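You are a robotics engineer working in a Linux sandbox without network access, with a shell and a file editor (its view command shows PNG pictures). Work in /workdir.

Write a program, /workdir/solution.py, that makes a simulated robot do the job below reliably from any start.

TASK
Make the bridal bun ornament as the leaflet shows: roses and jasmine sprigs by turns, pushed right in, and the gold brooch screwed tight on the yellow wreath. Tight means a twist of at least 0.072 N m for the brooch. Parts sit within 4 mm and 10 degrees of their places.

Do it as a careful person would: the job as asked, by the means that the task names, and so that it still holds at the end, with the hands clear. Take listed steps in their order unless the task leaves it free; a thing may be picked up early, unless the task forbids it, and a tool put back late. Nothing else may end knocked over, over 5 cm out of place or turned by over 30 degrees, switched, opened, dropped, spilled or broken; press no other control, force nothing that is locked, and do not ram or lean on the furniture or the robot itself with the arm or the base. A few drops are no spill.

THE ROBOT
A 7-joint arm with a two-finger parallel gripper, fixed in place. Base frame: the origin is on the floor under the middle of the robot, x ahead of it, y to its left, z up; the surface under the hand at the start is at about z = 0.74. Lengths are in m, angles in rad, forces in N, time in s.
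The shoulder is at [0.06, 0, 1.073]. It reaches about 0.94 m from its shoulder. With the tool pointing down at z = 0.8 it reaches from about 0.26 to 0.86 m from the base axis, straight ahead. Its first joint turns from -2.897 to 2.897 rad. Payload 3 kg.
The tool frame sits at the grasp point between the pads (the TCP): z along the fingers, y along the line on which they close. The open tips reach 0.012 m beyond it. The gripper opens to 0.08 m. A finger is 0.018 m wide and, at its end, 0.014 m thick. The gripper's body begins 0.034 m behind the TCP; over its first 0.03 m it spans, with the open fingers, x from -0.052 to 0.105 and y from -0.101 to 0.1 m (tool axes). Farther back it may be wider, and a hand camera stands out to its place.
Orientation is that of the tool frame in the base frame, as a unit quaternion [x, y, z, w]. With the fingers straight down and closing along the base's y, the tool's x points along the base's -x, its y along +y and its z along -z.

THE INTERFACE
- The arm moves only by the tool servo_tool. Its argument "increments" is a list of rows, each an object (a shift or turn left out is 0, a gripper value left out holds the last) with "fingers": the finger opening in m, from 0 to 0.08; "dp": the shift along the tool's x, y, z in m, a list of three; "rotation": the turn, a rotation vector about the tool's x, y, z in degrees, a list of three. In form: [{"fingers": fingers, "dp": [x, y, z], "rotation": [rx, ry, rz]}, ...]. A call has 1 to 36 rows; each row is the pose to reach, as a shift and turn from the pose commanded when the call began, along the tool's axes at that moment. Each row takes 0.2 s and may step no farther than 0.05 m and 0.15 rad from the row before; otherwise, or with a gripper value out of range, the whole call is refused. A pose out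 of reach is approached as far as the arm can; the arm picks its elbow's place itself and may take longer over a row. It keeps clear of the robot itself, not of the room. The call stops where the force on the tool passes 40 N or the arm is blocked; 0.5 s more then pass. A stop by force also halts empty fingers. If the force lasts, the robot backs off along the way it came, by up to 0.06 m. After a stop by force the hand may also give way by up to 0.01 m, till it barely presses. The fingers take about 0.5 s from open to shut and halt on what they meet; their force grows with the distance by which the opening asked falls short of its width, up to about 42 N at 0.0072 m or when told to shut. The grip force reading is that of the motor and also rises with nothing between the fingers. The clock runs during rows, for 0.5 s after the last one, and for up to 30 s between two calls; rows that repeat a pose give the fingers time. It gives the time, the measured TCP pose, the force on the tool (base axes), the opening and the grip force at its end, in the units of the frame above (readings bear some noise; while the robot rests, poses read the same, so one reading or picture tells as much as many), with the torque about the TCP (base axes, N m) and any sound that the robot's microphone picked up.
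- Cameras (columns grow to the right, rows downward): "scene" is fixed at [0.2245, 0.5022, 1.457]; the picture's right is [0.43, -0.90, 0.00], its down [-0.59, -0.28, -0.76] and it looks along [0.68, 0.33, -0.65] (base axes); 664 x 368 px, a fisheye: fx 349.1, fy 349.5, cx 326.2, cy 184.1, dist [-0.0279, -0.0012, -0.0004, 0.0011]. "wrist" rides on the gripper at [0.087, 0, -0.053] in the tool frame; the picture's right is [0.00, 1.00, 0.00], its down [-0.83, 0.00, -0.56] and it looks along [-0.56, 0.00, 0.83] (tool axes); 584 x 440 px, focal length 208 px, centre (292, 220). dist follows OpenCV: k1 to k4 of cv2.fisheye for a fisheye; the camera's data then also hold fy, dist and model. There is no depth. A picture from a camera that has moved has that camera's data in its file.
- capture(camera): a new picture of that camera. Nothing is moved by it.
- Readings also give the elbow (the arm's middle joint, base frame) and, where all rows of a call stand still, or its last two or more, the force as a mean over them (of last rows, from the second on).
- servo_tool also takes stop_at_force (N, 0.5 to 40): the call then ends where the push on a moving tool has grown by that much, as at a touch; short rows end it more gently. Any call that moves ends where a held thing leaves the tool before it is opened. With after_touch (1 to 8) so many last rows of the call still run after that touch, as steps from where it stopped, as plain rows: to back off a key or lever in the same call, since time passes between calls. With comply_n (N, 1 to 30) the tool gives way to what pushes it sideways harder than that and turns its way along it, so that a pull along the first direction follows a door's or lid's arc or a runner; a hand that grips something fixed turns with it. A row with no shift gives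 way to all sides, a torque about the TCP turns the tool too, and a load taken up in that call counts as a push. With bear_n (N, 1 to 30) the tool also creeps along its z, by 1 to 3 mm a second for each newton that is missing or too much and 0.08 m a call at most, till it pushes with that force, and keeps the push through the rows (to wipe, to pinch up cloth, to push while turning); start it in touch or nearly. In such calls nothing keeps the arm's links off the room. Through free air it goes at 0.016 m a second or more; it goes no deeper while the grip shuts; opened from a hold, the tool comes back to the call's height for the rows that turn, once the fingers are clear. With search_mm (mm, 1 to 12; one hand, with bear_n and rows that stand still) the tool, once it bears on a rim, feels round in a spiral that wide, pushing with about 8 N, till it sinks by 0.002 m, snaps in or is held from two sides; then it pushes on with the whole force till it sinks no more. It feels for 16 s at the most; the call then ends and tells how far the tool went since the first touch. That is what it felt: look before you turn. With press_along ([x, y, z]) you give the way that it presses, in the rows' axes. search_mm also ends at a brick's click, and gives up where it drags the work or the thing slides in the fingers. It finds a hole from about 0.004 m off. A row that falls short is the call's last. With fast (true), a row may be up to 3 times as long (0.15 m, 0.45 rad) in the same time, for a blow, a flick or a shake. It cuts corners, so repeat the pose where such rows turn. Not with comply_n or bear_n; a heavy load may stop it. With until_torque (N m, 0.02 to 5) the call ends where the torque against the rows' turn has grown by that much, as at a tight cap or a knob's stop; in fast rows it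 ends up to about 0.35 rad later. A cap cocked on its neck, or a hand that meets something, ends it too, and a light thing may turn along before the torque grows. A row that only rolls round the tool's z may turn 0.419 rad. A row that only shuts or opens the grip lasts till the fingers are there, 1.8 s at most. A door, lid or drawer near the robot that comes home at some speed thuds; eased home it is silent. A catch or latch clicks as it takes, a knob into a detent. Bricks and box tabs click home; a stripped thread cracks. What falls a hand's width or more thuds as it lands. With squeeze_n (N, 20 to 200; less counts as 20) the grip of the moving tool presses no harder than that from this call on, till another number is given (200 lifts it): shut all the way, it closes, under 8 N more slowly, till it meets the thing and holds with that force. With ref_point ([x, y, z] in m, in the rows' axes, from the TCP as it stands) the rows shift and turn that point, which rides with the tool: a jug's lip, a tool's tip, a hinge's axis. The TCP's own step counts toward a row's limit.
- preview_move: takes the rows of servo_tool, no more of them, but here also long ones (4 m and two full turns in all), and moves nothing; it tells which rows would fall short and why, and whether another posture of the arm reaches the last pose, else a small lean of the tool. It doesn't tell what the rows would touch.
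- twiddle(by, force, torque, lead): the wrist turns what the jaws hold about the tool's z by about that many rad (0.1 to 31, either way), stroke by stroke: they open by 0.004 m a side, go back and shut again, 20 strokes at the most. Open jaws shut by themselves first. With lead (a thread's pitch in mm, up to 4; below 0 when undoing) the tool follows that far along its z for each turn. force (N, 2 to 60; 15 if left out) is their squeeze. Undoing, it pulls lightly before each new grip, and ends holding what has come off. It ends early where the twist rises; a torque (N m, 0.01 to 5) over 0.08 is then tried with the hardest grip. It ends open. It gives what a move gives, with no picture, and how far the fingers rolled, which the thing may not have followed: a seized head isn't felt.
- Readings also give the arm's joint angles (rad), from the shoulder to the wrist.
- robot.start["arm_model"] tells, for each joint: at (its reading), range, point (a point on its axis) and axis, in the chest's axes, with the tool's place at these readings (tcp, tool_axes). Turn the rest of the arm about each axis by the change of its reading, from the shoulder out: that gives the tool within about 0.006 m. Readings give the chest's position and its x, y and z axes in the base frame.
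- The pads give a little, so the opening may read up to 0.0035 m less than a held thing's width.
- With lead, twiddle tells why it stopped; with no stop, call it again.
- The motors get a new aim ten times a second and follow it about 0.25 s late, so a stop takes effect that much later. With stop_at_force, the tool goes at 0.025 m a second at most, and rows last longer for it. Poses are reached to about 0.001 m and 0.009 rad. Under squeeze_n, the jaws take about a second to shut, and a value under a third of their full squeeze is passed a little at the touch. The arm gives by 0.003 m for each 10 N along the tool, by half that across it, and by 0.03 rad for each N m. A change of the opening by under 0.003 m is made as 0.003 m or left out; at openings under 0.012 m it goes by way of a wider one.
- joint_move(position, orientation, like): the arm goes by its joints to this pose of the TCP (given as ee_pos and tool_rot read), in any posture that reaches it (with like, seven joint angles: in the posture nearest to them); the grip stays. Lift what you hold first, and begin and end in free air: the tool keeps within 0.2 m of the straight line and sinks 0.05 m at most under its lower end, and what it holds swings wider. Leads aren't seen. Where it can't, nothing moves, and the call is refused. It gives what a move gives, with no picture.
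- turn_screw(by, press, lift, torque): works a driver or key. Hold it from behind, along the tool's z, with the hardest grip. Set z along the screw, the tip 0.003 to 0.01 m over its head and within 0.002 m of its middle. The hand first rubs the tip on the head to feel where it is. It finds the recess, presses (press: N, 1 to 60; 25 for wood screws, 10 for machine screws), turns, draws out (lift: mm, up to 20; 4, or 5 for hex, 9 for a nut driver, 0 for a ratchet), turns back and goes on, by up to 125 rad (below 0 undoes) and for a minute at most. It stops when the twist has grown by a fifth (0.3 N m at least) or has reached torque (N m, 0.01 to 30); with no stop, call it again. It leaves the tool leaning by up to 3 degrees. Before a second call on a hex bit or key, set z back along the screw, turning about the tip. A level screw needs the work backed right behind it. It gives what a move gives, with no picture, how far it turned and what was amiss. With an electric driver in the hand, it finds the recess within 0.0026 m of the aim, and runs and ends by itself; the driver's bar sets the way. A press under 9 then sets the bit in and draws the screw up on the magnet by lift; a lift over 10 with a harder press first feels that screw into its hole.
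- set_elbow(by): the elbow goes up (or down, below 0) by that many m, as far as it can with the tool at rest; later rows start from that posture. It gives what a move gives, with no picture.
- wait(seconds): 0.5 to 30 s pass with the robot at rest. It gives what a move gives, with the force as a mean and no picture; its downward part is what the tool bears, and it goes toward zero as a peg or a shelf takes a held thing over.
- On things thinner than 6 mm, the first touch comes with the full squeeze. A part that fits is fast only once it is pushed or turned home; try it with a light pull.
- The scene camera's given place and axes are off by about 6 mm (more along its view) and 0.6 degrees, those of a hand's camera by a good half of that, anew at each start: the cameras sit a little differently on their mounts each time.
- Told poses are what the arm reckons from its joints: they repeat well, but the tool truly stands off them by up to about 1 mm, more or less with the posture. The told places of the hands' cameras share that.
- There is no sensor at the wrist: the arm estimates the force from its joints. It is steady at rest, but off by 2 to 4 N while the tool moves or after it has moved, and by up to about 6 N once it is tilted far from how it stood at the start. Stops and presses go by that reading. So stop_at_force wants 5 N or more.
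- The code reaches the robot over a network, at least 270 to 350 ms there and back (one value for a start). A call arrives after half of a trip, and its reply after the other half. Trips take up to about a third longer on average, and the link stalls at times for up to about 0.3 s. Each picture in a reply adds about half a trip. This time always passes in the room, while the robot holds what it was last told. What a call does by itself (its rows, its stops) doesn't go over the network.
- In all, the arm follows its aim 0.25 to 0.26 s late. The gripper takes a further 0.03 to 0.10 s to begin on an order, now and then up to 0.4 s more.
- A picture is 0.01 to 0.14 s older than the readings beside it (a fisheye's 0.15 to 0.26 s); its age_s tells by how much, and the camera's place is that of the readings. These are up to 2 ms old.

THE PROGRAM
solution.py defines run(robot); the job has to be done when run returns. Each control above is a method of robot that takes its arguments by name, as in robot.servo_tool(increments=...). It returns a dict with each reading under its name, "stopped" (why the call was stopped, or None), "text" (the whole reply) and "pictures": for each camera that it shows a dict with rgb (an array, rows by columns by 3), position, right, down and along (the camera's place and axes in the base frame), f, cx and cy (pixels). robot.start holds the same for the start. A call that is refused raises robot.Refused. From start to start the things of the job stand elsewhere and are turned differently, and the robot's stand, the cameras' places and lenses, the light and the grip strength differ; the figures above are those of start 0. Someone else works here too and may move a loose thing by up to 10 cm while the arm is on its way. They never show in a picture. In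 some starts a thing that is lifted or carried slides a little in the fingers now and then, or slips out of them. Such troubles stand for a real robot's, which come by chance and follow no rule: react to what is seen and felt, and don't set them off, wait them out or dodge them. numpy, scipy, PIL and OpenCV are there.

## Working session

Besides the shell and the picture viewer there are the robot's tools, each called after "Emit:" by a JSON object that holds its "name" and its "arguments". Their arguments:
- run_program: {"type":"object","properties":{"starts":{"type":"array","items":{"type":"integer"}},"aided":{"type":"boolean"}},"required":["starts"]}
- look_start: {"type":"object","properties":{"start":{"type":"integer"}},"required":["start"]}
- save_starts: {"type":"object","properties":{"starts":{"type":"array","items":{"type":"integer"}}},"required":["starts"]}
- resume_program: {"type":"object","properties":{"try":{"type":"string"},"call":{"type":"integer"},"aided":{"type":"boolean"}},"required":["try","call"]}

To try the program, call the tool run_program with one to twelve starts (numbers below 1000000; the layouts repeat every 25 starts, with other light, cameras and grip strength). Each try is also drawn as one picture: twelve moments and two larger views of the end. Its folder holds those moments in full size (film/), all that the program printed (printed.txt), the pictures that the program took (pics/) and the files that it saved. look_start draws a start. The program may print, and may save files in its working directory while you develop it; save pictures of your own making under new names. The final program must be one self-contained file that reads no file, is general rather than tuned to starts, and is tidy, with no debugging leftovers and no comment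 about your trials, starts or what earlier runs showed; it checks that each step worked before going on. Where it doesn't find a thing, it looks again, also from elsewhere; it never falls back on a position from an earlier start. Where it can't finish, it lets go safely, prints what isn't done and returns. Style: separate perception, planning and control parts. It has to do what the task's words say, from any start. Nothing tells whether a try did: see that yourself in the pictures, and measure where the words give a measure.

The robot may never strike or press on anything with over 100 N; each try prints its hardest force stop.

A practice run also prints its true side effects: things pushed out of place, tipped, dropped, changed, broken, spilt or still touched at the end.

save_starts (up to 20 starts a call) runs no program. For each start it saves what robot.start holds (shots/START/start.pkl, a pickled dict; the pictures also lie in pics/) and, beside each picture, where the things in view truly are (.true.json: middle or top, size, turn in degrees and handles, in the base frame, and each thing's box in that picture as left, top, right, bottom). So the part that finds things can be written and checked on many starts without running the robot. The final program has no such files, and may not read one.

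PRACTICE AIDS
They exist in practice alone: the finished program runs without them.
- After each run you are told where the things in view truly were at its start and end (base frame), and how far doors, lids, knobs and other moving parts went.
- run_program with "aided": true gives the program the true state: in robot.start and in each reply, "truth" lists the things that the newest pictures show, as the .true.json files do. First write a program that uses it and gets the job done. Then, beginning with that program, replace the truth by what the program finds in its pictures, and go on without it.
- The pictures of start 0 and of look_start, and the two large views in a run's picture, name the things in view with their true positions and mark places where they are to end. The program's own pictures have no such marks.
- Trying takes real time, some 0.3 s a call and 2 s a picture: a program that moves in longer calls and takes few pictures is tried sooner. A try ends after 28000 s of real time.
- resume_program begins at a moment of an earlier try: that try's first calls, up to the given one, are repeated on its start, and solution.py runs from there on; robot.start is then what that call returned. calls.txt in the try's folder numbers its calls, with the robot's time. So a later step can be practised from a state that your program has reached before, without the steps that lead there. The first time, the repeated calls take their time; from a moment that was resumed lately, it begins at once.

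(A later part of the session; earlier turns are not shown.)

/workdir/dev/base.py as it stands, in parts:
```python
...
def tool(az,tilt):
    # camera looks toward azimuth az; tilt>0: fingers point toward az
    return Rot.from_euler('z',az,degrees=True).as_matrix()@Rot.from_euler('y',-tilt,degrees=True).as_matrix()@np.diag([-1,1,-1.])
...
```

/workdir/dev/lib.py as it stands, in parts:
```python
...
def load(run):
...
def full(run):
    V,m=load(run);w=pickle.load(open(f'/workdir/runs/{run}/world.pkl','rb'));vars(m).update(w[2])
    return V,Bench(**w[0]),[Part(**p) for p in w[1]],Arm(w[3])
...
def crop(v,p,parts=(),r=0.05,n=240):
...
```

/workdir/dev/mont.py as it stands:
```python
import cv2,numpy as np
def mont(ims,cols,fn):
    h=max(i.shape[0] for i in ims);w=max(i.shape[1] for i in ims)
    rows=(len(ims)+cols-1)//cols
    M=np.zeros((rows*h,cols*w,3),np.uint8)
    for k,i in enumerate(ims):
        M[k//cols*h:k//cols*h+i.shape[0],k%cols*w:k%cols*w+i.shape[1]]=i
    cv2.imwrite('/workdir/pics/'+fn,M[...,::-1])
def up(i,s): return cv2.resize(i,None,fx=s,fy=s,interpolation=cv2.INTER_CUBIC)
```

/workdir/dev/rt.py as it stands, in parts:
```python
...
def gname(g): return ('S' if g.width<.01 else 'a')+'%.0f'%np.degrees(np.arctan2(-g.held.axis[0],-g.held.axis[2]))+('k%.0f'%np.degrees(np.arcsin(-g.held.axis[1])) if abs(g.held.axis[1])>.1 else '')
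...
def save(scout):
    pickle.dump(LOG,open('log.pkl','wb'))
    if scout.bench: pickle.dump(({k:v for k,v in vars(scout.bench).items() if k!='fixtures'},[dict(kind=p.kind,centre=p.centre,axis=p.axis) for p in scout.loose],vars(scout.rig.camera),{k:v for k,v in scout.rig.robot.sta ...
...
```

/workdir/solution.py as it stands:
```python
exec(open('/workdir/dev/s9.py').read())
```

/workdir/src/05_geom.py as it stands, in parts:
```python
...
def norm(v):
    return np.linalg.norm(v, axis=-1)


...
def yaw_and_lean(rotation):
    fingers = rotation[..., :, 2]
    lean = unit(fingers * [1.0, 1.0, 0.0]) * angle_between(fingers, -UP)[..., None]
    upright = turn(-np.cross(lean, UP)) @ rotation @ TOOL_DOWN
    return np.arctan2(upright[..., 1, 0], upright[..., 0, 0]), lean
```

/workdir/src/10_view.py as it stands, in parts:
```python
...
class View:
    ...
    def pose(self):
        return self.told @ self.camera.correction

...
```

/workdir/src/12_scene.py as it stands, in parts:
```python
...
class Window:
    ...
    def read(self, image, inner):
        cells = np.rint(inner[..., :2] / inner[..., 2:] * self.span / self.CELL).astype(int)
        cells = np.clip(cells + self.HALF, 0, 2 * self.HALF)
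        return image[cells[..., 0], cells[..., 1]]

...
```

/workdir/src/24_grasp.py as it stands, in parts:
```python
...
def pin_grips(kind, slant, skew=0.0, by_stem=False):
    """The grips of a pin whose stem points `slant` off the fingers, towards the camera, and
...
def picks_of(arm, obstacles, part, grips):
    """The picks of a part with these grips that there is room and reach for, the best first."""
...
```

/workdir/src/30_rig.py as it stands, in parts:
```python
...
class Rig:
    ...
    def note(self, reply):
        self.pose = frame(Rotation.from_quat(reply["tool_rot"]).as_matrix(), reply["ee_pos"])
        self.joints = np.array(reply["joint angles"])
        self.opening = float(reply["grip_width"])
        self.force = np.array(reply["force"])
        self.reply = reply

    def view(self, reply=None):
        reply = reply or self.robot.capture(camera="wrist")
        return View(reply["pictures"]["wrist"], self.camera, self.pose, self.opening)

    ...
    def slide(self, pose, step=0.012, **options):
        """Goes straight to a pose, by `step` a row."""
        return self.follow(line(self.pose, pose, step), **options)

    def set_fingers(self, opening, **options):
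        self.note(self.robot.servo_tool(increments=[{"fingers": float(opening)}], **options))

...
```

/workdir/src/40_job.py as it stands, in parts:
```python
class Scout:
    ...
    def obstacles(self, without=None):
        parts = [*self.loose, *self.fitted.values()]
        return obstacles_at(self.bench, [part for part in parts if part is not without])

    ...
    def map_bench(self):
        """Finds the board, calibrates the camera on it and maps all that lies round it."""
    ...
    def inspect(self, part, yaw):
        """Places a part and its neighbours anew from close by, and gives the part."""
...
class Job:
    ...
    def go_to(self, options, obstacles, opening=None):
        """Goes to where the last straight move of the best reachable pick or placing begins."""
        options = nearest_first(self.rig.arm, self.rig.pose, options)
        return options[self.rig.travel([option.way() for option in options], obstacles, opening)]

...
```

```bash
cd /workdir && cat runs/026_start3/printed.txt | cut -c1-260; cat > /tmp/a.py <<'E'
exec(open('/workdir/dev/lib.py').read())
V,B,P,arm=full('026_start3')
ids=[int(l.split()[-1]) for l in open('runs/026_start3/printed.txt') if ' v ' in l]
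mont([crop(V[i],V[i].tool[:3,3],r=0.05,n=300) for i in ids],5,'a.png')
E
python /tmp/a.py
```

```text
rose [0.508, 0.362] a-90k45 0 0.005 [((23.0), 19.4, 13.9), ((19.8), 16.8, 15.7), ((16.6), 17.5, 4.9)] False w 17.5 4.8 dz 0.045 90 90 -10.0 v 13
rose [0.271, 0.572] a90k45 0 0.005 [((23.0), 18.7, 12.4), ((19.8), 20.4, 2.6), ((16.6), 18.0, 8.3)] False w 18.0 6.6 dz 0.045 90 90 8.0 v 18
jasmine [0.446, 0.379] a90k-60 0 0.005 [((28.8), 28.8, 0.8), ((25.6), 24.0, 2.1), ((22.4), 22.3, 7.8)] True w 22.3 0.1 dz 0.0 90 90 -6.0 v 23
jasmine [0.318, 0.732] a90k60 0 0.005 [((25.6), 23.5, 2.0), ((22.4), 21.4, 5.2), ((19.2), 20.4, 7.6)] False w 20.6 6.9 dz 0.045 90 90 5.0 v 28
rose [0.506, 0.651] a-10k-60 0 0.009 [((26.0), 26.2, 1.0), ((22.8), 24.0, 1.8), ((19.6), 21.1, 2.9)] False w 23.5 0.1 dz 0.0 54 54 -21.0 v 33
jasmine [0.391, 0.439] a-10k72 0 0.005 [((62.2), 62.9, 1.6), ((59.0), 60.0, 2.5), ((55.8), 58.1, 5.0), ((52.6), 55.2, 6.4), ((49.4), 52.8, 8.2), ((46.2), 50.2, 8.1)] False w 46.6 0.0 dz 0.008 59 88 53.0 v 38
rose [0.271, 0.57] a90k-72 0 0.005 [((27.0), 26.6, 6.6), ((23.8), 24.0, 1.5), ((20.6), 21.6, 4.2)] False w 21.6 4.6 dz 0.046 90 90 -14.0 v 43
rose [0.505, 0.359] a-50k88 -0.016 0.008 [((47.4), 41.3, 8.0), ((44.2), 43.2, 2.0), ((34.6), 36.0, 5.3)] False w 35.8 5.8 dz 0.045 90 89 -3.0 v 48
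Traceback (most recent call last):
  File "<string>", line 29, in run
IndexError: list index out of range
```

View /workdir/pics/a.png

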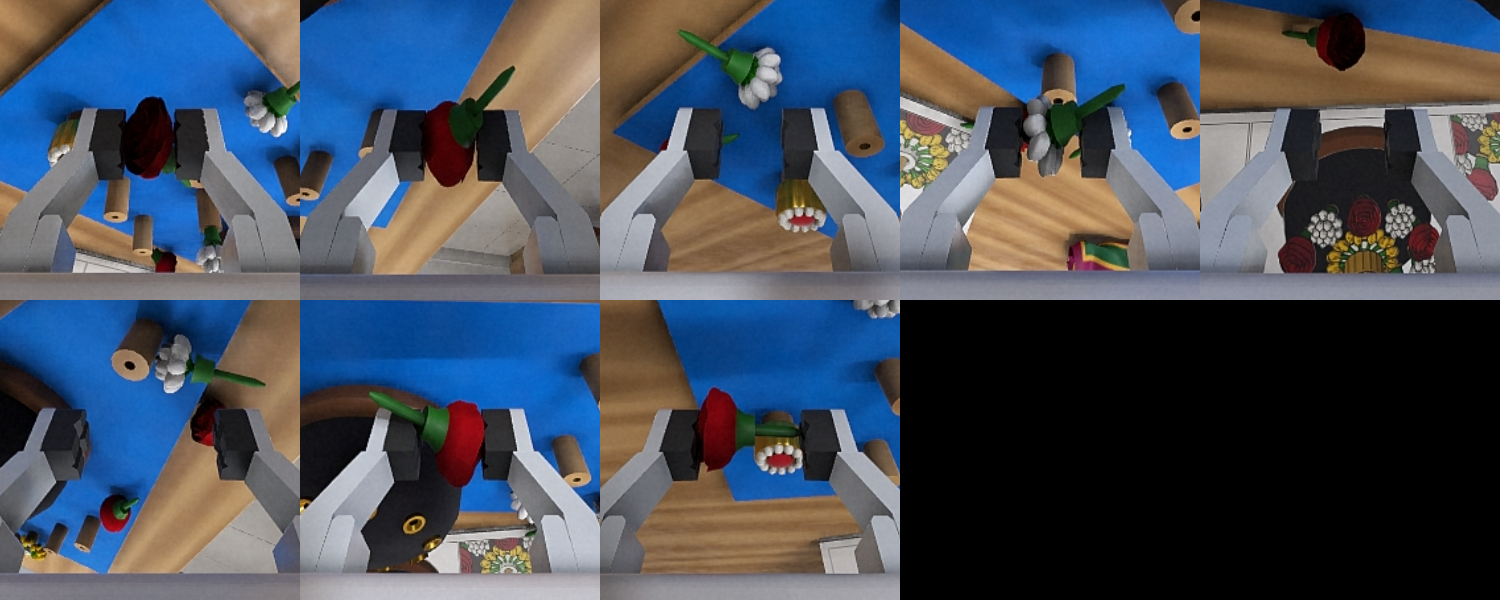

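```bash
cd /workdir && awk '/view 11 /{f=1} /view 14 /{f=0} f' runs/026_start3/dbg.txt | cut -c1-200; grep -n -B3 -A3 "stopped" runs/026_start3/dbg.txt | cut -c1-230; python - <<'E'
import pickle,numpy as np
L=pickle.load(open('runs/026_start3/log.pkl','rb'));last=None
for i,(t,o) in enumerate(L):
    b=[(x['centre'],x['yaw']) for x in o['truth'] if x['name']=='bun board']
    if b and b!=last: print(i,t,b);last=b
E
```

```text
  view 11 close_ups 
64.1 run w39.4 F[ 0  0 -1] err [-0.7 -0.  -0. ] 0.2  
66.7 run w39.4 F[1 0 0] err [ 0.2  0.3 -0.2] 0.2  
68.3 run w36.2 F[1 0 0]   
69.4 run w32.4 F[0 0 0]   
70.9 run w29.3 F[0 0 0]   
72.0 run w26.4 F[0 0 0]   
73.6 run w19.4 F[0 0 0]  stopped in row 1: the held thing left the tool; the commanded pose is now the measured one 
75.1 run w16.8 F[0 0 0]  stopped in row 1: the held thing left the tool; the commanded pose is now the measured one 
76.8 run w17.5 F[0 0 0]   
  view 12 run 
79.3 run w17.5 F[ 0  0 -1] err [-0.2 -0.5 -0.2] 0.2  
  view 13 run 
81.9 run w17.5 F[ 1 -1 -1] err [0.7 0.7 0.1] 0.3  
83.1 run w38.6 F[ 1  0 -1]   
84.7 run w38.6 F[ 1  1 -1] err [ 0.  -0.4 -0. ] 0.3  
28-69.4 run w32.4 F[0 0 0]   
29-70.9 run w29.3 F[0 0 0]   
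30-72.0 run w26.4 F[0 0 0]   
31:73.6 run w19.4 F[0 0 0]  stopped in row 1: the held thing left the tool; the commanded pose is now the measured one 
32:75.1 run w16.8 F[0 0 0]  stopped in row 1: the held thing left the tool; the commanded pose is now the measured one 
33-76.8 run w17.5 F[0 0 0]   
34-  view 12 run 
35-79.3 run w17.5 F[ 0  0 -1] err [-0.2 -0.5 -0.2] 0.2  
--
48-101.4 run w32.6 F[ 1  0 -1]   
49-103.0 run w29.5 F[ 1  0 -1]   
50-104.1 run w26.6 F[ 1  0 -1]   
51:105.5 run w18.7 F[ 1  0 -1]  stopped in row 1: the held thing left the tool; the commanded pose is now the measured one 
52-107.4 run w20.4 F[ 1  0 -1]   
53-108.7 run w18.0 F[ 1  0 -1]   
54-  view 17 run 
--
70-139.4 run w35.5 F[ 2  1 -1]   
71-140.9 run w31.7 F[ 2  1 -1]   
72-142.5 run w28.8 F[ 2  1 -1]   
73:143.8 run w24.0 F[ 2  1 -1]  stopped in row 1: the held thing left the tool; the commanded pose is now the measured one 
74-144.8 run w22.3 F[ 2  1 -1]   
75-  view 22 run 
76:146.7 run w22.3 F[ 0  0 -3] err [  0.   -0.2 -15.6] 0.2 stopped in row 4: the held thing left the tool; the commanded pose is now the measured one 
77-  view 23 run 
78-148.9 run w22.6 F[0 1 4] err [-0.1 -0.2  2. ] 0.3  
79-150.6 run w48.5 F[ 0  1 -1]   
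--
91-172.1 run w35.0 F[-1  0 -2]   
92-173.1 run w31.9 F[-1  0 -2]   
93-174.6 run w29.3 F[-1  0 -2]   
94:176.0 run w23.5 F[-1  0 -2]  stopped in row 1: the held thing left the tool; the commanded pose is now the measured one 
95:177.4 run w21.4 F[-1  0 -1]  stopped in row 1: the held thing left the tool; the commanded pose is now the measured one 
96-178.5 run w20.4 F[-1  0 -2]   
97-  view 27 run 
98-181.1 run w20.6 F[1 0 0] err [-0.3  0.3  1. ] 0.4  
--
113-205.4 run w28.8 F[ 0  2 -1]   
114-206.9 run w26.2 F[0 3 2]   
115-208.5 run w24.0 F[0 3 2]   
116:209.5 run w21.1 F[0 1 2]  stopped in row 1: the force on the tool passed its limit at 40 N (the readings are from after the stop); the commanded pose is now the measured one 
117-  view 32 run 
118-212.0 run w23.5 F[ 0  3 -3] err [ 0.3  0.  -0.8] 0.2  
119-  view 33 run 
--
164-292.2 run w33.8 F[-2  0 -1]   
165-293.7 run w29.8 F[-2  0 -1]   
166-294.8 run w26.6 F[-2  0 -1]   
167:296.4 run w24.0 F[-2  0 -1]  stopped in row 1: the held thing left the tool; the commanded pose is now the measured one 
168-297.9 run w21.6 F[-2  0 -1]   
169-  view 42 run 
170-300.4 run w21.6 F[ 0  1 -1] err [0.1 0.2 0.1] 0.4  
--
181-320.7 run w57.6 F[1 2 0] err [ 0.3 -0.2 -0.2] 0.1  
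182-322.3 run w53.5 F[1 2 0]   
183-323.8 run w50.4 F[0 2 0]   
184:325.0 run w41.3 F[1 2 0]  stopped in row 1: the held thing left the tool; the commanded pose is now the measured one 
185:326.2 run w43.2 F[1 2 0]  stopped in row 1: the held thing left the tool; the commanded pose is now the measured one 
186:327.6 run w41.3 F[1 2 0]  stopped in row 1: the held thing left the tool; the commanded pose is now the measured one 
187:328.9 run w38.2 F[0 2 0]  stopped in row 1: the held thing left the tool; the commanded pose is now the measured one 
188-330.5 run w36.0 F[1 2 0]   
189-  view 47 run 
190-333.0 run w35.8 F[-1  1 -3] err [-0.1  0.2  0.2] 0.1  
1 overlook [([0.372, 0.615, 0.759], -45.0)]
37 run [([0.371, 0.613, 0.759], -45.0)]
38 run [([0.369, 0.61, 0.759], -46.0)]
```

```bash
cd /workdir && cat > dev/s10.py <<'E'
exec(open('/workdir/dev/rt.py').read())
def run(robot):
    j=Job(robot);s=j.scout;rig=j.rig
    R=lambda:f"{rig.opening*1000:.1f}/{rig.reply['grip_force']:.0f}{'!' if rig.reply['stopped'] else ''}"
    try:
        rig.set_fingers(0);print('shut',R());rig.set_fingers(0.08)
        s.map_bench();done=[]
        for style,cmds in TESTS:
            best=None
            mk=lambda p:picks_of(rig.arm,s.obstacles(p),p,[g for sl in SLANTS[::2] for g in pin_grips(p.kind,sl,0,style=='stem')])
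            for p in s.loose:
                if p.kind not in PIN_KINDS or any(norm(p.centre-d)<0.02 for d in done): continue
                pk=mk(p)
                if pk and (best is None or pk[0].cost<best.cost): best=pk[0]
            if best is None: print('none',style);continue
            try:
                p=s.inspect(best.part,yaw_and_lean(best.pose[:3,:3])[0]);done.append(p.centre);pk=mk(p)
                if not pk: continue
                pick=j.go_to(pk[:10],s.obstacles(),pk[0].grip.opening)
                rig.slide(pick.pose,0.005,fingers=pick.grip.opening,stop_at_force=8)
                out=[]
                for k in range(6):
                    t0=rig.reply['clock']
                    rig.note(robot.servo_tool(increments=[{'fingers':w/1000} for w in cmds]));a=R()+f"({rig.reply['clock']-t0:.1f})"
                    rig.note(robot.wait(seconds=1));out.append(a+'>'+R())
                    rig.set_fingers(pick.grip.opening)
                print(p.kind[0],np.round(p.centre[:2],2),gname(pick.grip),cmds,' '.join(out))
                rig.slide(pick.way()[0]);rig.view()
            except Setback as e: print(style,e)
    finally: save(s)
TESTS=[('stem',[2.5]),('head',[23]),('head',[21.5]),('head',[20]),('head',[18.5]),('head',[17]),('head',[15]),('head',[13]),('head',[30,26.5,23,19.5])]
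E
echo "exec(open('/workdir/dev/s10.py').read())" > solution.py
```

```text
(no output)
```

Emit:
{"name": "run_program", "arguments": {"starts": [3,0], "aided": true}}

```text
start 3: the program ran to its end; ended at 400 s after 229 calls; force stops 0; side effects: juda rose1 broken; juda jasmine3 broken; juda rose4 broken; juda rose5 broken; juda jasmine5 broken; picture: runs/027_start3/film.png
truly, at the start (base frame, m): rose pin middle [0.324, 0.452, 0.753], turned -65.0 degrees; jasmine sprig middle [0.467, 0.52, 0.78], turned -5.0 degrees; rose pin middle [0.371, 0.825, 0.753], turned 84.0 degrees; jasmine sprig middle [0.318, 0.732, 0.765], turned 122.0 degrees; rose pin middle [0.271, 0.572, 0.765], turned -160.0 degrees; jasmine sprig middle [0.304, 0.82, 0.765], turned -37.0 degrees; rose pin middle [0.508, 0.362, 0.765], turned 48.0 degrees; jasmine sprig middle [0.391, 0.439, 0.757], turned -97.0 degrees; rose pin middle [0.506, 0.651, 0.756], turned 44.0 degrees; jasmine sprig middle [0.446, 0.379, 0.765], turned 151.0 degrees; crown wreath middle [0.177, 0.81, 0.768], turned -45.0 degrees; brooch middle [0.563, 0.424, 0.771], turned 135.0 degrees
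truly, at the end (base frame, m): rose pin middle [0.324, 0.451, 0.753], turned -65.0 degrees; jasmine sprig middle [0.468, 0.52, 0.78], turned 4.0 degrees; rose pin middle [0.371, 0.825, 0.753], turned 84.0 degrees; jasmine sprig middle [0.318, 0.732, 0.765], turned 122.0 degrees; rose pin middle [0.266, 0.57, 0.764], turned 20.0 degrees; jasmine sprig middle [0.304, 0.82, 0.765], turned -37.0 degrees; rose pin middle [0.508, 0.363, 0.765], turned 47.0 degrees; jasmine sprig middle [0.392, 0.439, 0.757], turned -97.0 degrees; rose pin middle [0.506, 0.652, 0.756], turned 45.0 degrees; jasmine sprig middle [0.446, 0.379, 0.765], turned 151.0 degrees; crown wreath middle [0.177, 0.81, 0.768], turned -45.0 degrees; brooch middle [0.563, 0.424, 0.771], turned 135.0 degrees; bun board middle [0.372, 0.615, 0.759], turned -45.0 degrees; bun pad middle [0.379, 0.622, 0.793], turned -45.0 degrees; bun ornament leaflet middle [0.597, 0.81, 0.873], turned -34.0 degrees
shut 0.0/16
r [0.52 0.35] S-90 [2.5] 1.7/23!(1.5)>1.7/23 1.7/23(1.4)>1.7/23 1.7/23(1.5)>1.7/23 1.7/23(1.4)>1.7/23 1.7/23(1.4)>1.7/23 1.7/23(1.4)>1.7/23
j [0.4  0.45] a55 [23] 22.1/1!(1.7)>22.1/2 21.6/3!(1.4)>21.6/2 23.8/3(1.2)>23.5/2 22.1/1!(1.4)>24.0/3 23.3/0!(1.4)>22.8/2 22.8/0!(1.4)>23.3/2
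j [0.47 0.52] a-10 [21.5] 17.3/14!(1.4)>21.6/2 17.0/12!(1.3)>21.8/1 19.9/4!(1.4)>22.1/0 17.0/12!(1.5)>22.6/1 21.8/2(1.2)>21.6/1 18.0/2!(1.4)>22.1/2
j [0.45 0.39] a90 [20] 19.2/2!(1.5)>20.6/3 19.4/4(1.0)>19.0/3 17.0/2!(1.5)>19.9/4 15.8/12!(1.5)>20.6/1 19.0/3!(1.4)>18.7/2 15.6/12!(1.3)>20.6/2
r [0.49 0.66] a50 [18.5] 18.7/8(1.2)>19.2/2 15.1/13!(1.8)>18.7/1 17.0/5!(1.4)>16.8/3 17.5/2!(1.5)>17.5/3 17.5/4!(1.5)>17.5/3 14.2/16!(1.5)>19.2/2
j [0.29 0.81] a-70 [17] 18.2/6(2.1)>18.2/6 18.0/10(1.2)>14.4/18 14.2/2!(1.4)>17.3/1 15.8/1!(1.4)>17.3/2 16.3/1!(1.5)>18.0/2 12.7/14!(1.5)>17.3/2
r [0.27 0.59] a90 [15] 17.8/14(1.2)>17.0/8 17.0/12(1.2)>16.8/9 16.8/8(1.8)>16.8/8 16.8/7(1.7)>17.0/8 16.6/12(1.3)>16.8/7 16.8/11(1.2)>16.8/8
r [0.34 0.46] a70 [13] 17.5/10(1.3)>15.4/11 15.1/12(1.6)>15.1/12 15.1/14(1.2)>15.4/9 15.1/8(1.8)>15.1/8 15.1/11(1.3)>15.1/9 15.1/11(1.2)>15.1/9
none head

start 0: the program ran to its end; ended at 475 s after 257 calls; force stops 0; side effects: juda rose1 broken; juda jasmine1 broken; juda jasmine2 broken; juda jasmine3 broken; juda jasmine5 broken; picture: runs/027_start0/film.png
truly, at the start (base frame, m): rose pin middle [0.274, 0.438, 0.766], turned -33.0 degrees; jasmine sprig middle [0.467, 0.449, 0.78], turned -5.0 degrees; rose pin middle [0.142, 0.662, 0.765], turned -47.0 degrees; jasmine sprig middle [0.334, 0.783, 0.749], turned 102.0 degrees; rose pin middle [0.098, 0.724, 0.757], turned -12.0 degrees; jasmine sprig middle [0.28, 0.787, 0.765], turned -144.0 degrees; rose pin middle [0.527, 0.3, 0.765], turned -171.0 degrees; jasmine sprig middle [0.398, 0.413, 0.778], turned -86.0 degrees; rose pin middle [0.23, 0.828, 0.765], turned 6.0 degrees; jasmine sprig middle [0.471, 0.32, 0.765], turned -56.0 degrees; crown wreath middle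 [0.177, 0.739, 0.768], turned -45.0 degrees; brooch middle [0.563, 0.354, 0.771], turned 135.0 degrees; bun pad middle [0.379, 0.552, 0.793], turned -45.0 degrees; bun board middle [0.372, 0.544, 0.759], turned -45.0 degrees
truly, at the end (base frame, m): rose pin middle [0.274, 0.44, 0.766], turned -41.0 degrees; jasmine sprig middle [0.468, 0.449, 0.78], turned -2.0 degrees; rose pin middle [0.142, 0.662, 0.765], turned -46.0 degrees; jasmine sprig middle [0.331, 0.783, 0.749], turned 105.0 degrees; rose pin middle [0.099, 0.724, 0.757], turned -12.0 degrees; jasmine sprig middle [0.262, 0.774, 0.764], turned 37.0 degrees; rose pin middle [0.527, 0.3, 0.765], turned -171.0 degrees; jasmine sprig middle [0.398, 0.414, 0.778], turned -84.0 degrees; rose pin middle [0.23, 0.828, 0.765], turned 6.0 degrees; jasmine sprig middle [0.471, 0.32, 0.765], turned -56.0 degrees; crown wreath middle [0.177, 0.739, 0.768], turned -45.0 degrees; brooch middle [0.563, 0.354, 0.771], turned 135.0 degrees; silk kerchief middle [0.179, 1.041, 0.765], its own corners [[0.116, 0.951, 0.804], [0.049, 1.047, 0.74], [0.305, 1.113, 0.741], [0.303, 0.989, 0.776]], 27% lying open; bun pad middle [0.379, 0.552, 0.793], turned -45.0 degrees; bun board middle [0.372, 0.544, 0.759], turned -45.0 degrees; bun ornament leaflet middle [0.559, 0.745, 0.873], turned -44.0 degrees
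shut 0.0/32
j [0.46 0.31] S-90 [2.5] 3.2/4(1.2)>2.9/3 3.2/4(1.2)>2.9/4 2.9/5(1.2)>2.7/4 1.5/42(1.5)>1.5/42 1.5/42(2.0)>1.5/42 2.5/1(2.0)>2.7/1
r [0.15 0.67] a-90 [23] 23.1/1(1.0)>23.1/1 23.5/2(1.4)>23.5/2 23.1/2(1.3)>23.1/3 20.6/4!(1.5)>23.5/3 22.7/3!(1.5)>22.5/2 23.1/3!(1.4)>23.1/2
j [0.47 0.45] a10 [21.5] 21.8/2(1.3)>21.8/3 21.0/3!(1.5)>21.0/3 21.6/2(1.2)>21.6/3 22.1/2(1.2)>21.6/3 22.1/2(1.3)>21.2/0 21.6/0(1.2)>21.6/0
r [0.52 0.32] a90 [20] 20.8/3(1.2)>20.8/3 20.6/3(1.3)>20.6/4 20.2/3(1.2)>20.2/3 20.8/3(1.2)>20.8/3 20.6/3(1.2)>20.6/3 19.7/5(1.2)>19.7/4
r [0.11 0.72] a-50 [18.5] 19.5/4(1.2)>19.5/5 19.5/4(1.2)>19.5/4 19.5/4(1.3)>19.5/4 19.5/4(1.3)>19.5/4 19.5/4(1.2)>19.5/4 19.5/4(1.2)>19.5/5
r [0.27 0.44] a170 [17] 17.8/8(1.7)>17.8/8 18.5/6(1.2)>18.5/7 17.6/15(1.3)>17.4/2 16.6/2!(1.5)>16.6/2 17.0/2(1.3)>16.8/2 17.4/2(1.2)>17.4/2
j [0.4  0.41] a170 [15] 16.8/9(1.7)>16.8/10 16.8/9(1.2)>16.8/9 16.8/8(1.2)>16.8/9 16.8/9(1.3)>16.8/8 16.8/8(1.2)>16.8/8 16.8/8(1.2)>16.8/9
j [0.35 0.79] a90 [13] 14.7/12(1.8)>14.7/12 15.1/10(1.3)>15.1/10 15.1/10(1.8)>15.1/10 15.1/11(1.7)>15.1/11 15.1/11(1.7)>15.1/11 15.1/10(1.8)>15.1/11
j [0.27 0.8 ] a90 [30, 26.5, 23, 19.5] 19.7/0!(1.8)>19.5/2 19.1/2!(1.8)>19.1/2 19.7/1(1.6)>19.5/1 19.1/2!(1.9)>19.1/2 19.5/2(1.7)>19.5/1 19.1/2!(1.9)>19.1/2
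```

```bash
cd /workdir; ls; wc -l src/*.py; cat src/00_head.py src/03_const.py src/05_geom.py src/06_hand.py
```

```text
an.py
dev
pics
runs
shots
solution.py
src
start0
   17 src/00_head.py
   53 src/03_const.py
   87 src/05_geom.py
   26 src/06_hand.py
  257 src/10_view.py
  481 src/12_scene.py
  106 src/20_arm.py
  188 src/22_route.py
  190 src/24_grasp.py
   77 src/30_rig.py
  193 src/40_job.py
 1675 total
"""Makes the bridal bun ornament: five roses and five jasmine sprigs by turns in the
bun's eyelets, then the wreath on the post, then the brooch screwed down on it.

The file has four parts: geometry, perception (wrist camera only), planning and control.
"""
from dataclasses import dataclass, field, replace
from functools import cached_property, lru_cache
from itertools import product

import cv2
import numpy as np
from scipy import ndimage
from scipy.optimize import least_squares
from scipy.spatial import KDTree
from scipy.spatial.distance import cdist
from scipy.spatial.transform import Rotation

# =============================================================================
# The parts' measures (m). The board frame lies in the middle of the board's top face,
# x along the board and y away from the robot. A pin's places count along its axis from
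# the middle of the head, towards the bloom.
# =============================================================================

TABLE_Z = 0.74
BOARD_HALF = np.array([0.32, 0.115])
BOARD_THICK = 0.012

HOLDERS = np.array([(side * x, y, 0.026) for side in (-1, 1) for x, y in
                    ((0.135, -0.075), (0.135, 0.0), (0.135, 0.075), (0.2, -0.04), (0.2, 0.04))])
HOLDER_RADIUS, HOLDER_BORE = 0.009, 0.0024
STANDS = np.array([(-0.275, 0.0, 0.008), (0.27, 0.0, 0.008)])

BUN_ON_BOARD = np.array([0.0, 0.01, 0.0])
EYELET_RING, EYELET_HEIGHT, EYELET_RIM = 0.0448, 0.0567, 0.00575
EYELET_LEAN = np.radians(25.0)
PLATE_HEIGHT, PLATE_RADIUS, POST_HEIGHT = 0.063, 0.011, 0.082

LEAFLET_WIDTH, LEAFLET_LENGTH, LEAFLET_LEAN = 0.42, 0.282, np.radians(20.0)

HEAD_RADIUS, HEAD_TOP, CALYX_FOOT, PIN_TIP = 0.0135, 0.01, -0.018, -0.042
STOCK = {"rose": 5, "jasmine": 5, "wreath": 1, "brooch": 1}
PIN_KINDS, SEATED_HEIGHT = ("rose", "jasmine"), 0.018

# The convex pieces of each kind of pin: their tint and outline as (place, radius).
STALK = (("stalk", ((PIN_TIP, 0.0005), (-0.04, 0.0013), (-0.037, 0.002), (CALYX_FOOT, 0.002))),
         ("stalk", ((CALYX_FOOT, 0.005), (-0.013, 0.0056))),
         ("stalk", ((-0.013, 0.0056), (-0.009, 0.0072))))
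OUTLINES = {
    "rose": STALK + (("red", ((-0.009, 0.007), (-0.0065, 0.01), (-0.003, 0.0122),
                              (0.005, 0.0135), (0.008, 0.0103), (HEAD_TOP, 0.0068))),),
    "jasmine": STALK + (("white", ((-0.0055, 0.0078), (-0.0038, 0.0108), (0.0005, 0.013),
                                   (0.003, 0.0118), (0.0085, 0.0066), (0.0102, 0.0015))),),
}



# Rings of balls that fill each kind of part: (place, the ring's radius, the balls' radius, count).
PIN_BULK = ((0.0, 0.0038, 0.0102, 6), (-0.014, 0.0, 0.0065, 1), (-0.022, 0.0, 0.003, 1),
            (-0.028, 0.0, 0.003, 1), (-0.034, 0.0, 0.003, 1), (-0.04, 0.0, 0.002, 1))
BULK = {"rose": PIN_BULK, "jasmine": PIN_BULK,
        "wreath": ((-0.008, 0.023, 0.0065, 16), (-0.008, 0.013, 0.005, 10), (-0.005, 0.004, 0.006, 6)),
        "brooch": ((-0.009, 0.007, 0.0105, 8),)}

# The wreath's and the brooch's face as rings of colour: (weight, tint, inner and outer radius),
# and the round edges on their tops: (radius, colour weights that make the inside the brighter).
FACES = {"wreath": ((1.5, "yellow", 0.018, 0.026), (-1.5, "yellow", 0.0, 0.012),
                    (0.5, "white", 0.004, 0.009)),
         "brooch": ((0.8, "red", 0.0, 0.006), (0.9, "white", 0.009, 0.014))}
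TOP_EDGES = {"wreath": ((0.009, (0.3, 0.3, 0.3)), (0.0033, (-0.3, -0.3, -0.3))),
             "brooch": ((0.008, (0.5, -1.0, 0.0)),)}
# =============================================================================
# Geometry
# =============================================================================

UP = np.array([0.0, 0.0, 1.0])
TOOL_DOWN = np.diag([-1.0, 1.0, -1.0])


def norm(v):
    return np.linalg.norm(v, axis=-1)


def unit(v):
    v = np.asarray(v, float)
    return v / np.maximum(norm(v), 1e-12)[..., None]


def turn(rotvec):
    return Rotation.from_rotvec(rotvec).as_matrix()


def rotvec_of(matrix):
    return Rotation.from_matrix(matrix).as_rotvec()


def angle_between(a, b):
    return np.arccos(np.clip(np.sum(unit(a) * unit(b), axis=-1), -1.0, 1.0))


def wrap(angle):
    return (angle + np.pi) % (2 * np.pi) - np.pi


def heading(angle):
    angle = np.asarray(angle, float)
    return np.stack([np.cos(angle), np.sin(angle), np.zeros_like(angle)], axis=-1)


def across(axis):
    """Two unit vectors square to an axis, the first of them level."""
    side = np.cross(UP, axis)
    side = unit(side) if norm(side) > 1e-6 else np.array([1.0, 0.0, 0.0])
    return side, np.cross(axis, side)


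def frame(rotation, position):
    rotation, position = np.asarray(rotation, float), np.asarray(position, float)
    pose = np.zeros(np.broadcast_shapes(rotation.shape[:-2], position.shape[:-1]) + (4, 4))
    pose[..., :3, :3], pose[..., :3, 3], pose[..., 3, 3] = rotation, position, 1.0
    return pose


def shifted(pose, shift):
    return frame(pose[..., :3, :3], pose[..., :3, 3] + shift)


def carry(pose, points):
    """Points given in a frame, expressed outside it."""
    return np.asarray(points, float) @ pose[:3, :3].T + pose[:3, 3]


def local(pose, points):
    """Points given outside a frame, expressed in it."""
    return (np.asarray(points, float) - pose[:3, 3]) @ pose[:3, :3]


def line(start, end, step):
    """The poses on the straight way to a pose, at most `step` apart, the start left out."""
    shift, swing = end[:3, 3] - start[:3, 3], rotvec_of(end[:3, :3] @ start[:3, :3].T)
    count = int(max(norm(shift), norm(swing) / 3) / step) + 1
    shares = np.arange(1, count + 1)[:, None] / count
    return frame(turn(shares * swing) @ start[:3, :3], start[:3, 3] + shares * shift)


def tool_rotation(yaw, lean=(0.0, 0.0, 0.0)):
    """The tool with its camera facing along `yaw` and its fingers swung towards the level
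    vector `lean` by that vector's length."""
    return turn(np.cross(lean, UP)) @ turn(np.multiply.outer(yaw, UP)) @ TOOL_DOWN


def yaw_and_lean(rotation):
    fingers = rotation[..., :, 2]
    lean = unit(fingers * [1.0, 1.0, 0.0]) * angle_between(fingers, -UP)[..., None]
    upright = turn(-np.cross(lean, UP)) @ rotation @ TOOL_DOWN
    return np.arctan2(upright[..., 1, 0], upright[..., 0, 0]), lean


CAMERA_ON_TOOL = np.array([0.087, 0.0, -0.053])
FINGERTIP = 0.0124
FINGER_BOXES, SIGHT_BOXES = 6, 7


def hand_boxes(opening):
    """The hand as boxes in the tool frame (low corners, high corners): the two finger
    tips, the rest of the fingers, the body, what is mounted on it, and the flange."""
    gap = opening / 2
    finger = [((-0.009, gap, -0.006), (0.009, gap + 0.015, FINGERTIP)),
              ((-0.01, gap + 0.003, -0.013), (0.01, gap + 0.021, -0.005)),
              ((-0.0105, gap + 0.003, -0.034), (0.0105, gap + 0.0265, -0.013))]
    boxes = []
    for low, high in finger:
        boxes += [(low, high), ((low[0], -high[1], low[2]), (high[0], -low[1], high[2]))]
    boxes += [((-0.02, -0.103, -0.108), (0.02, 0.102, -0.034)),
              ((-0.03, -0.09, -0.11), (0.03, 0.09, -0.06)),
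              ((-0.052, -0.017, -0.082), (-0.02, 0.017, -0.044)),
              ((0.073, -0.017, -0.085), (0.097, 0.017, -0.049)),
              ((0.097, -0.017, -0.085), (0.109, 0.017, -0.055)),
              ((0.02, -0.008, -0.1), (0.08, 0.008, -0.066)),
              ((-0.045, -0.093, -0.156), (0.045, 0.1, -0.108))]
    boxes = np.array(boxes)
    return boxes[:, 0], boxes[:, 1]
```

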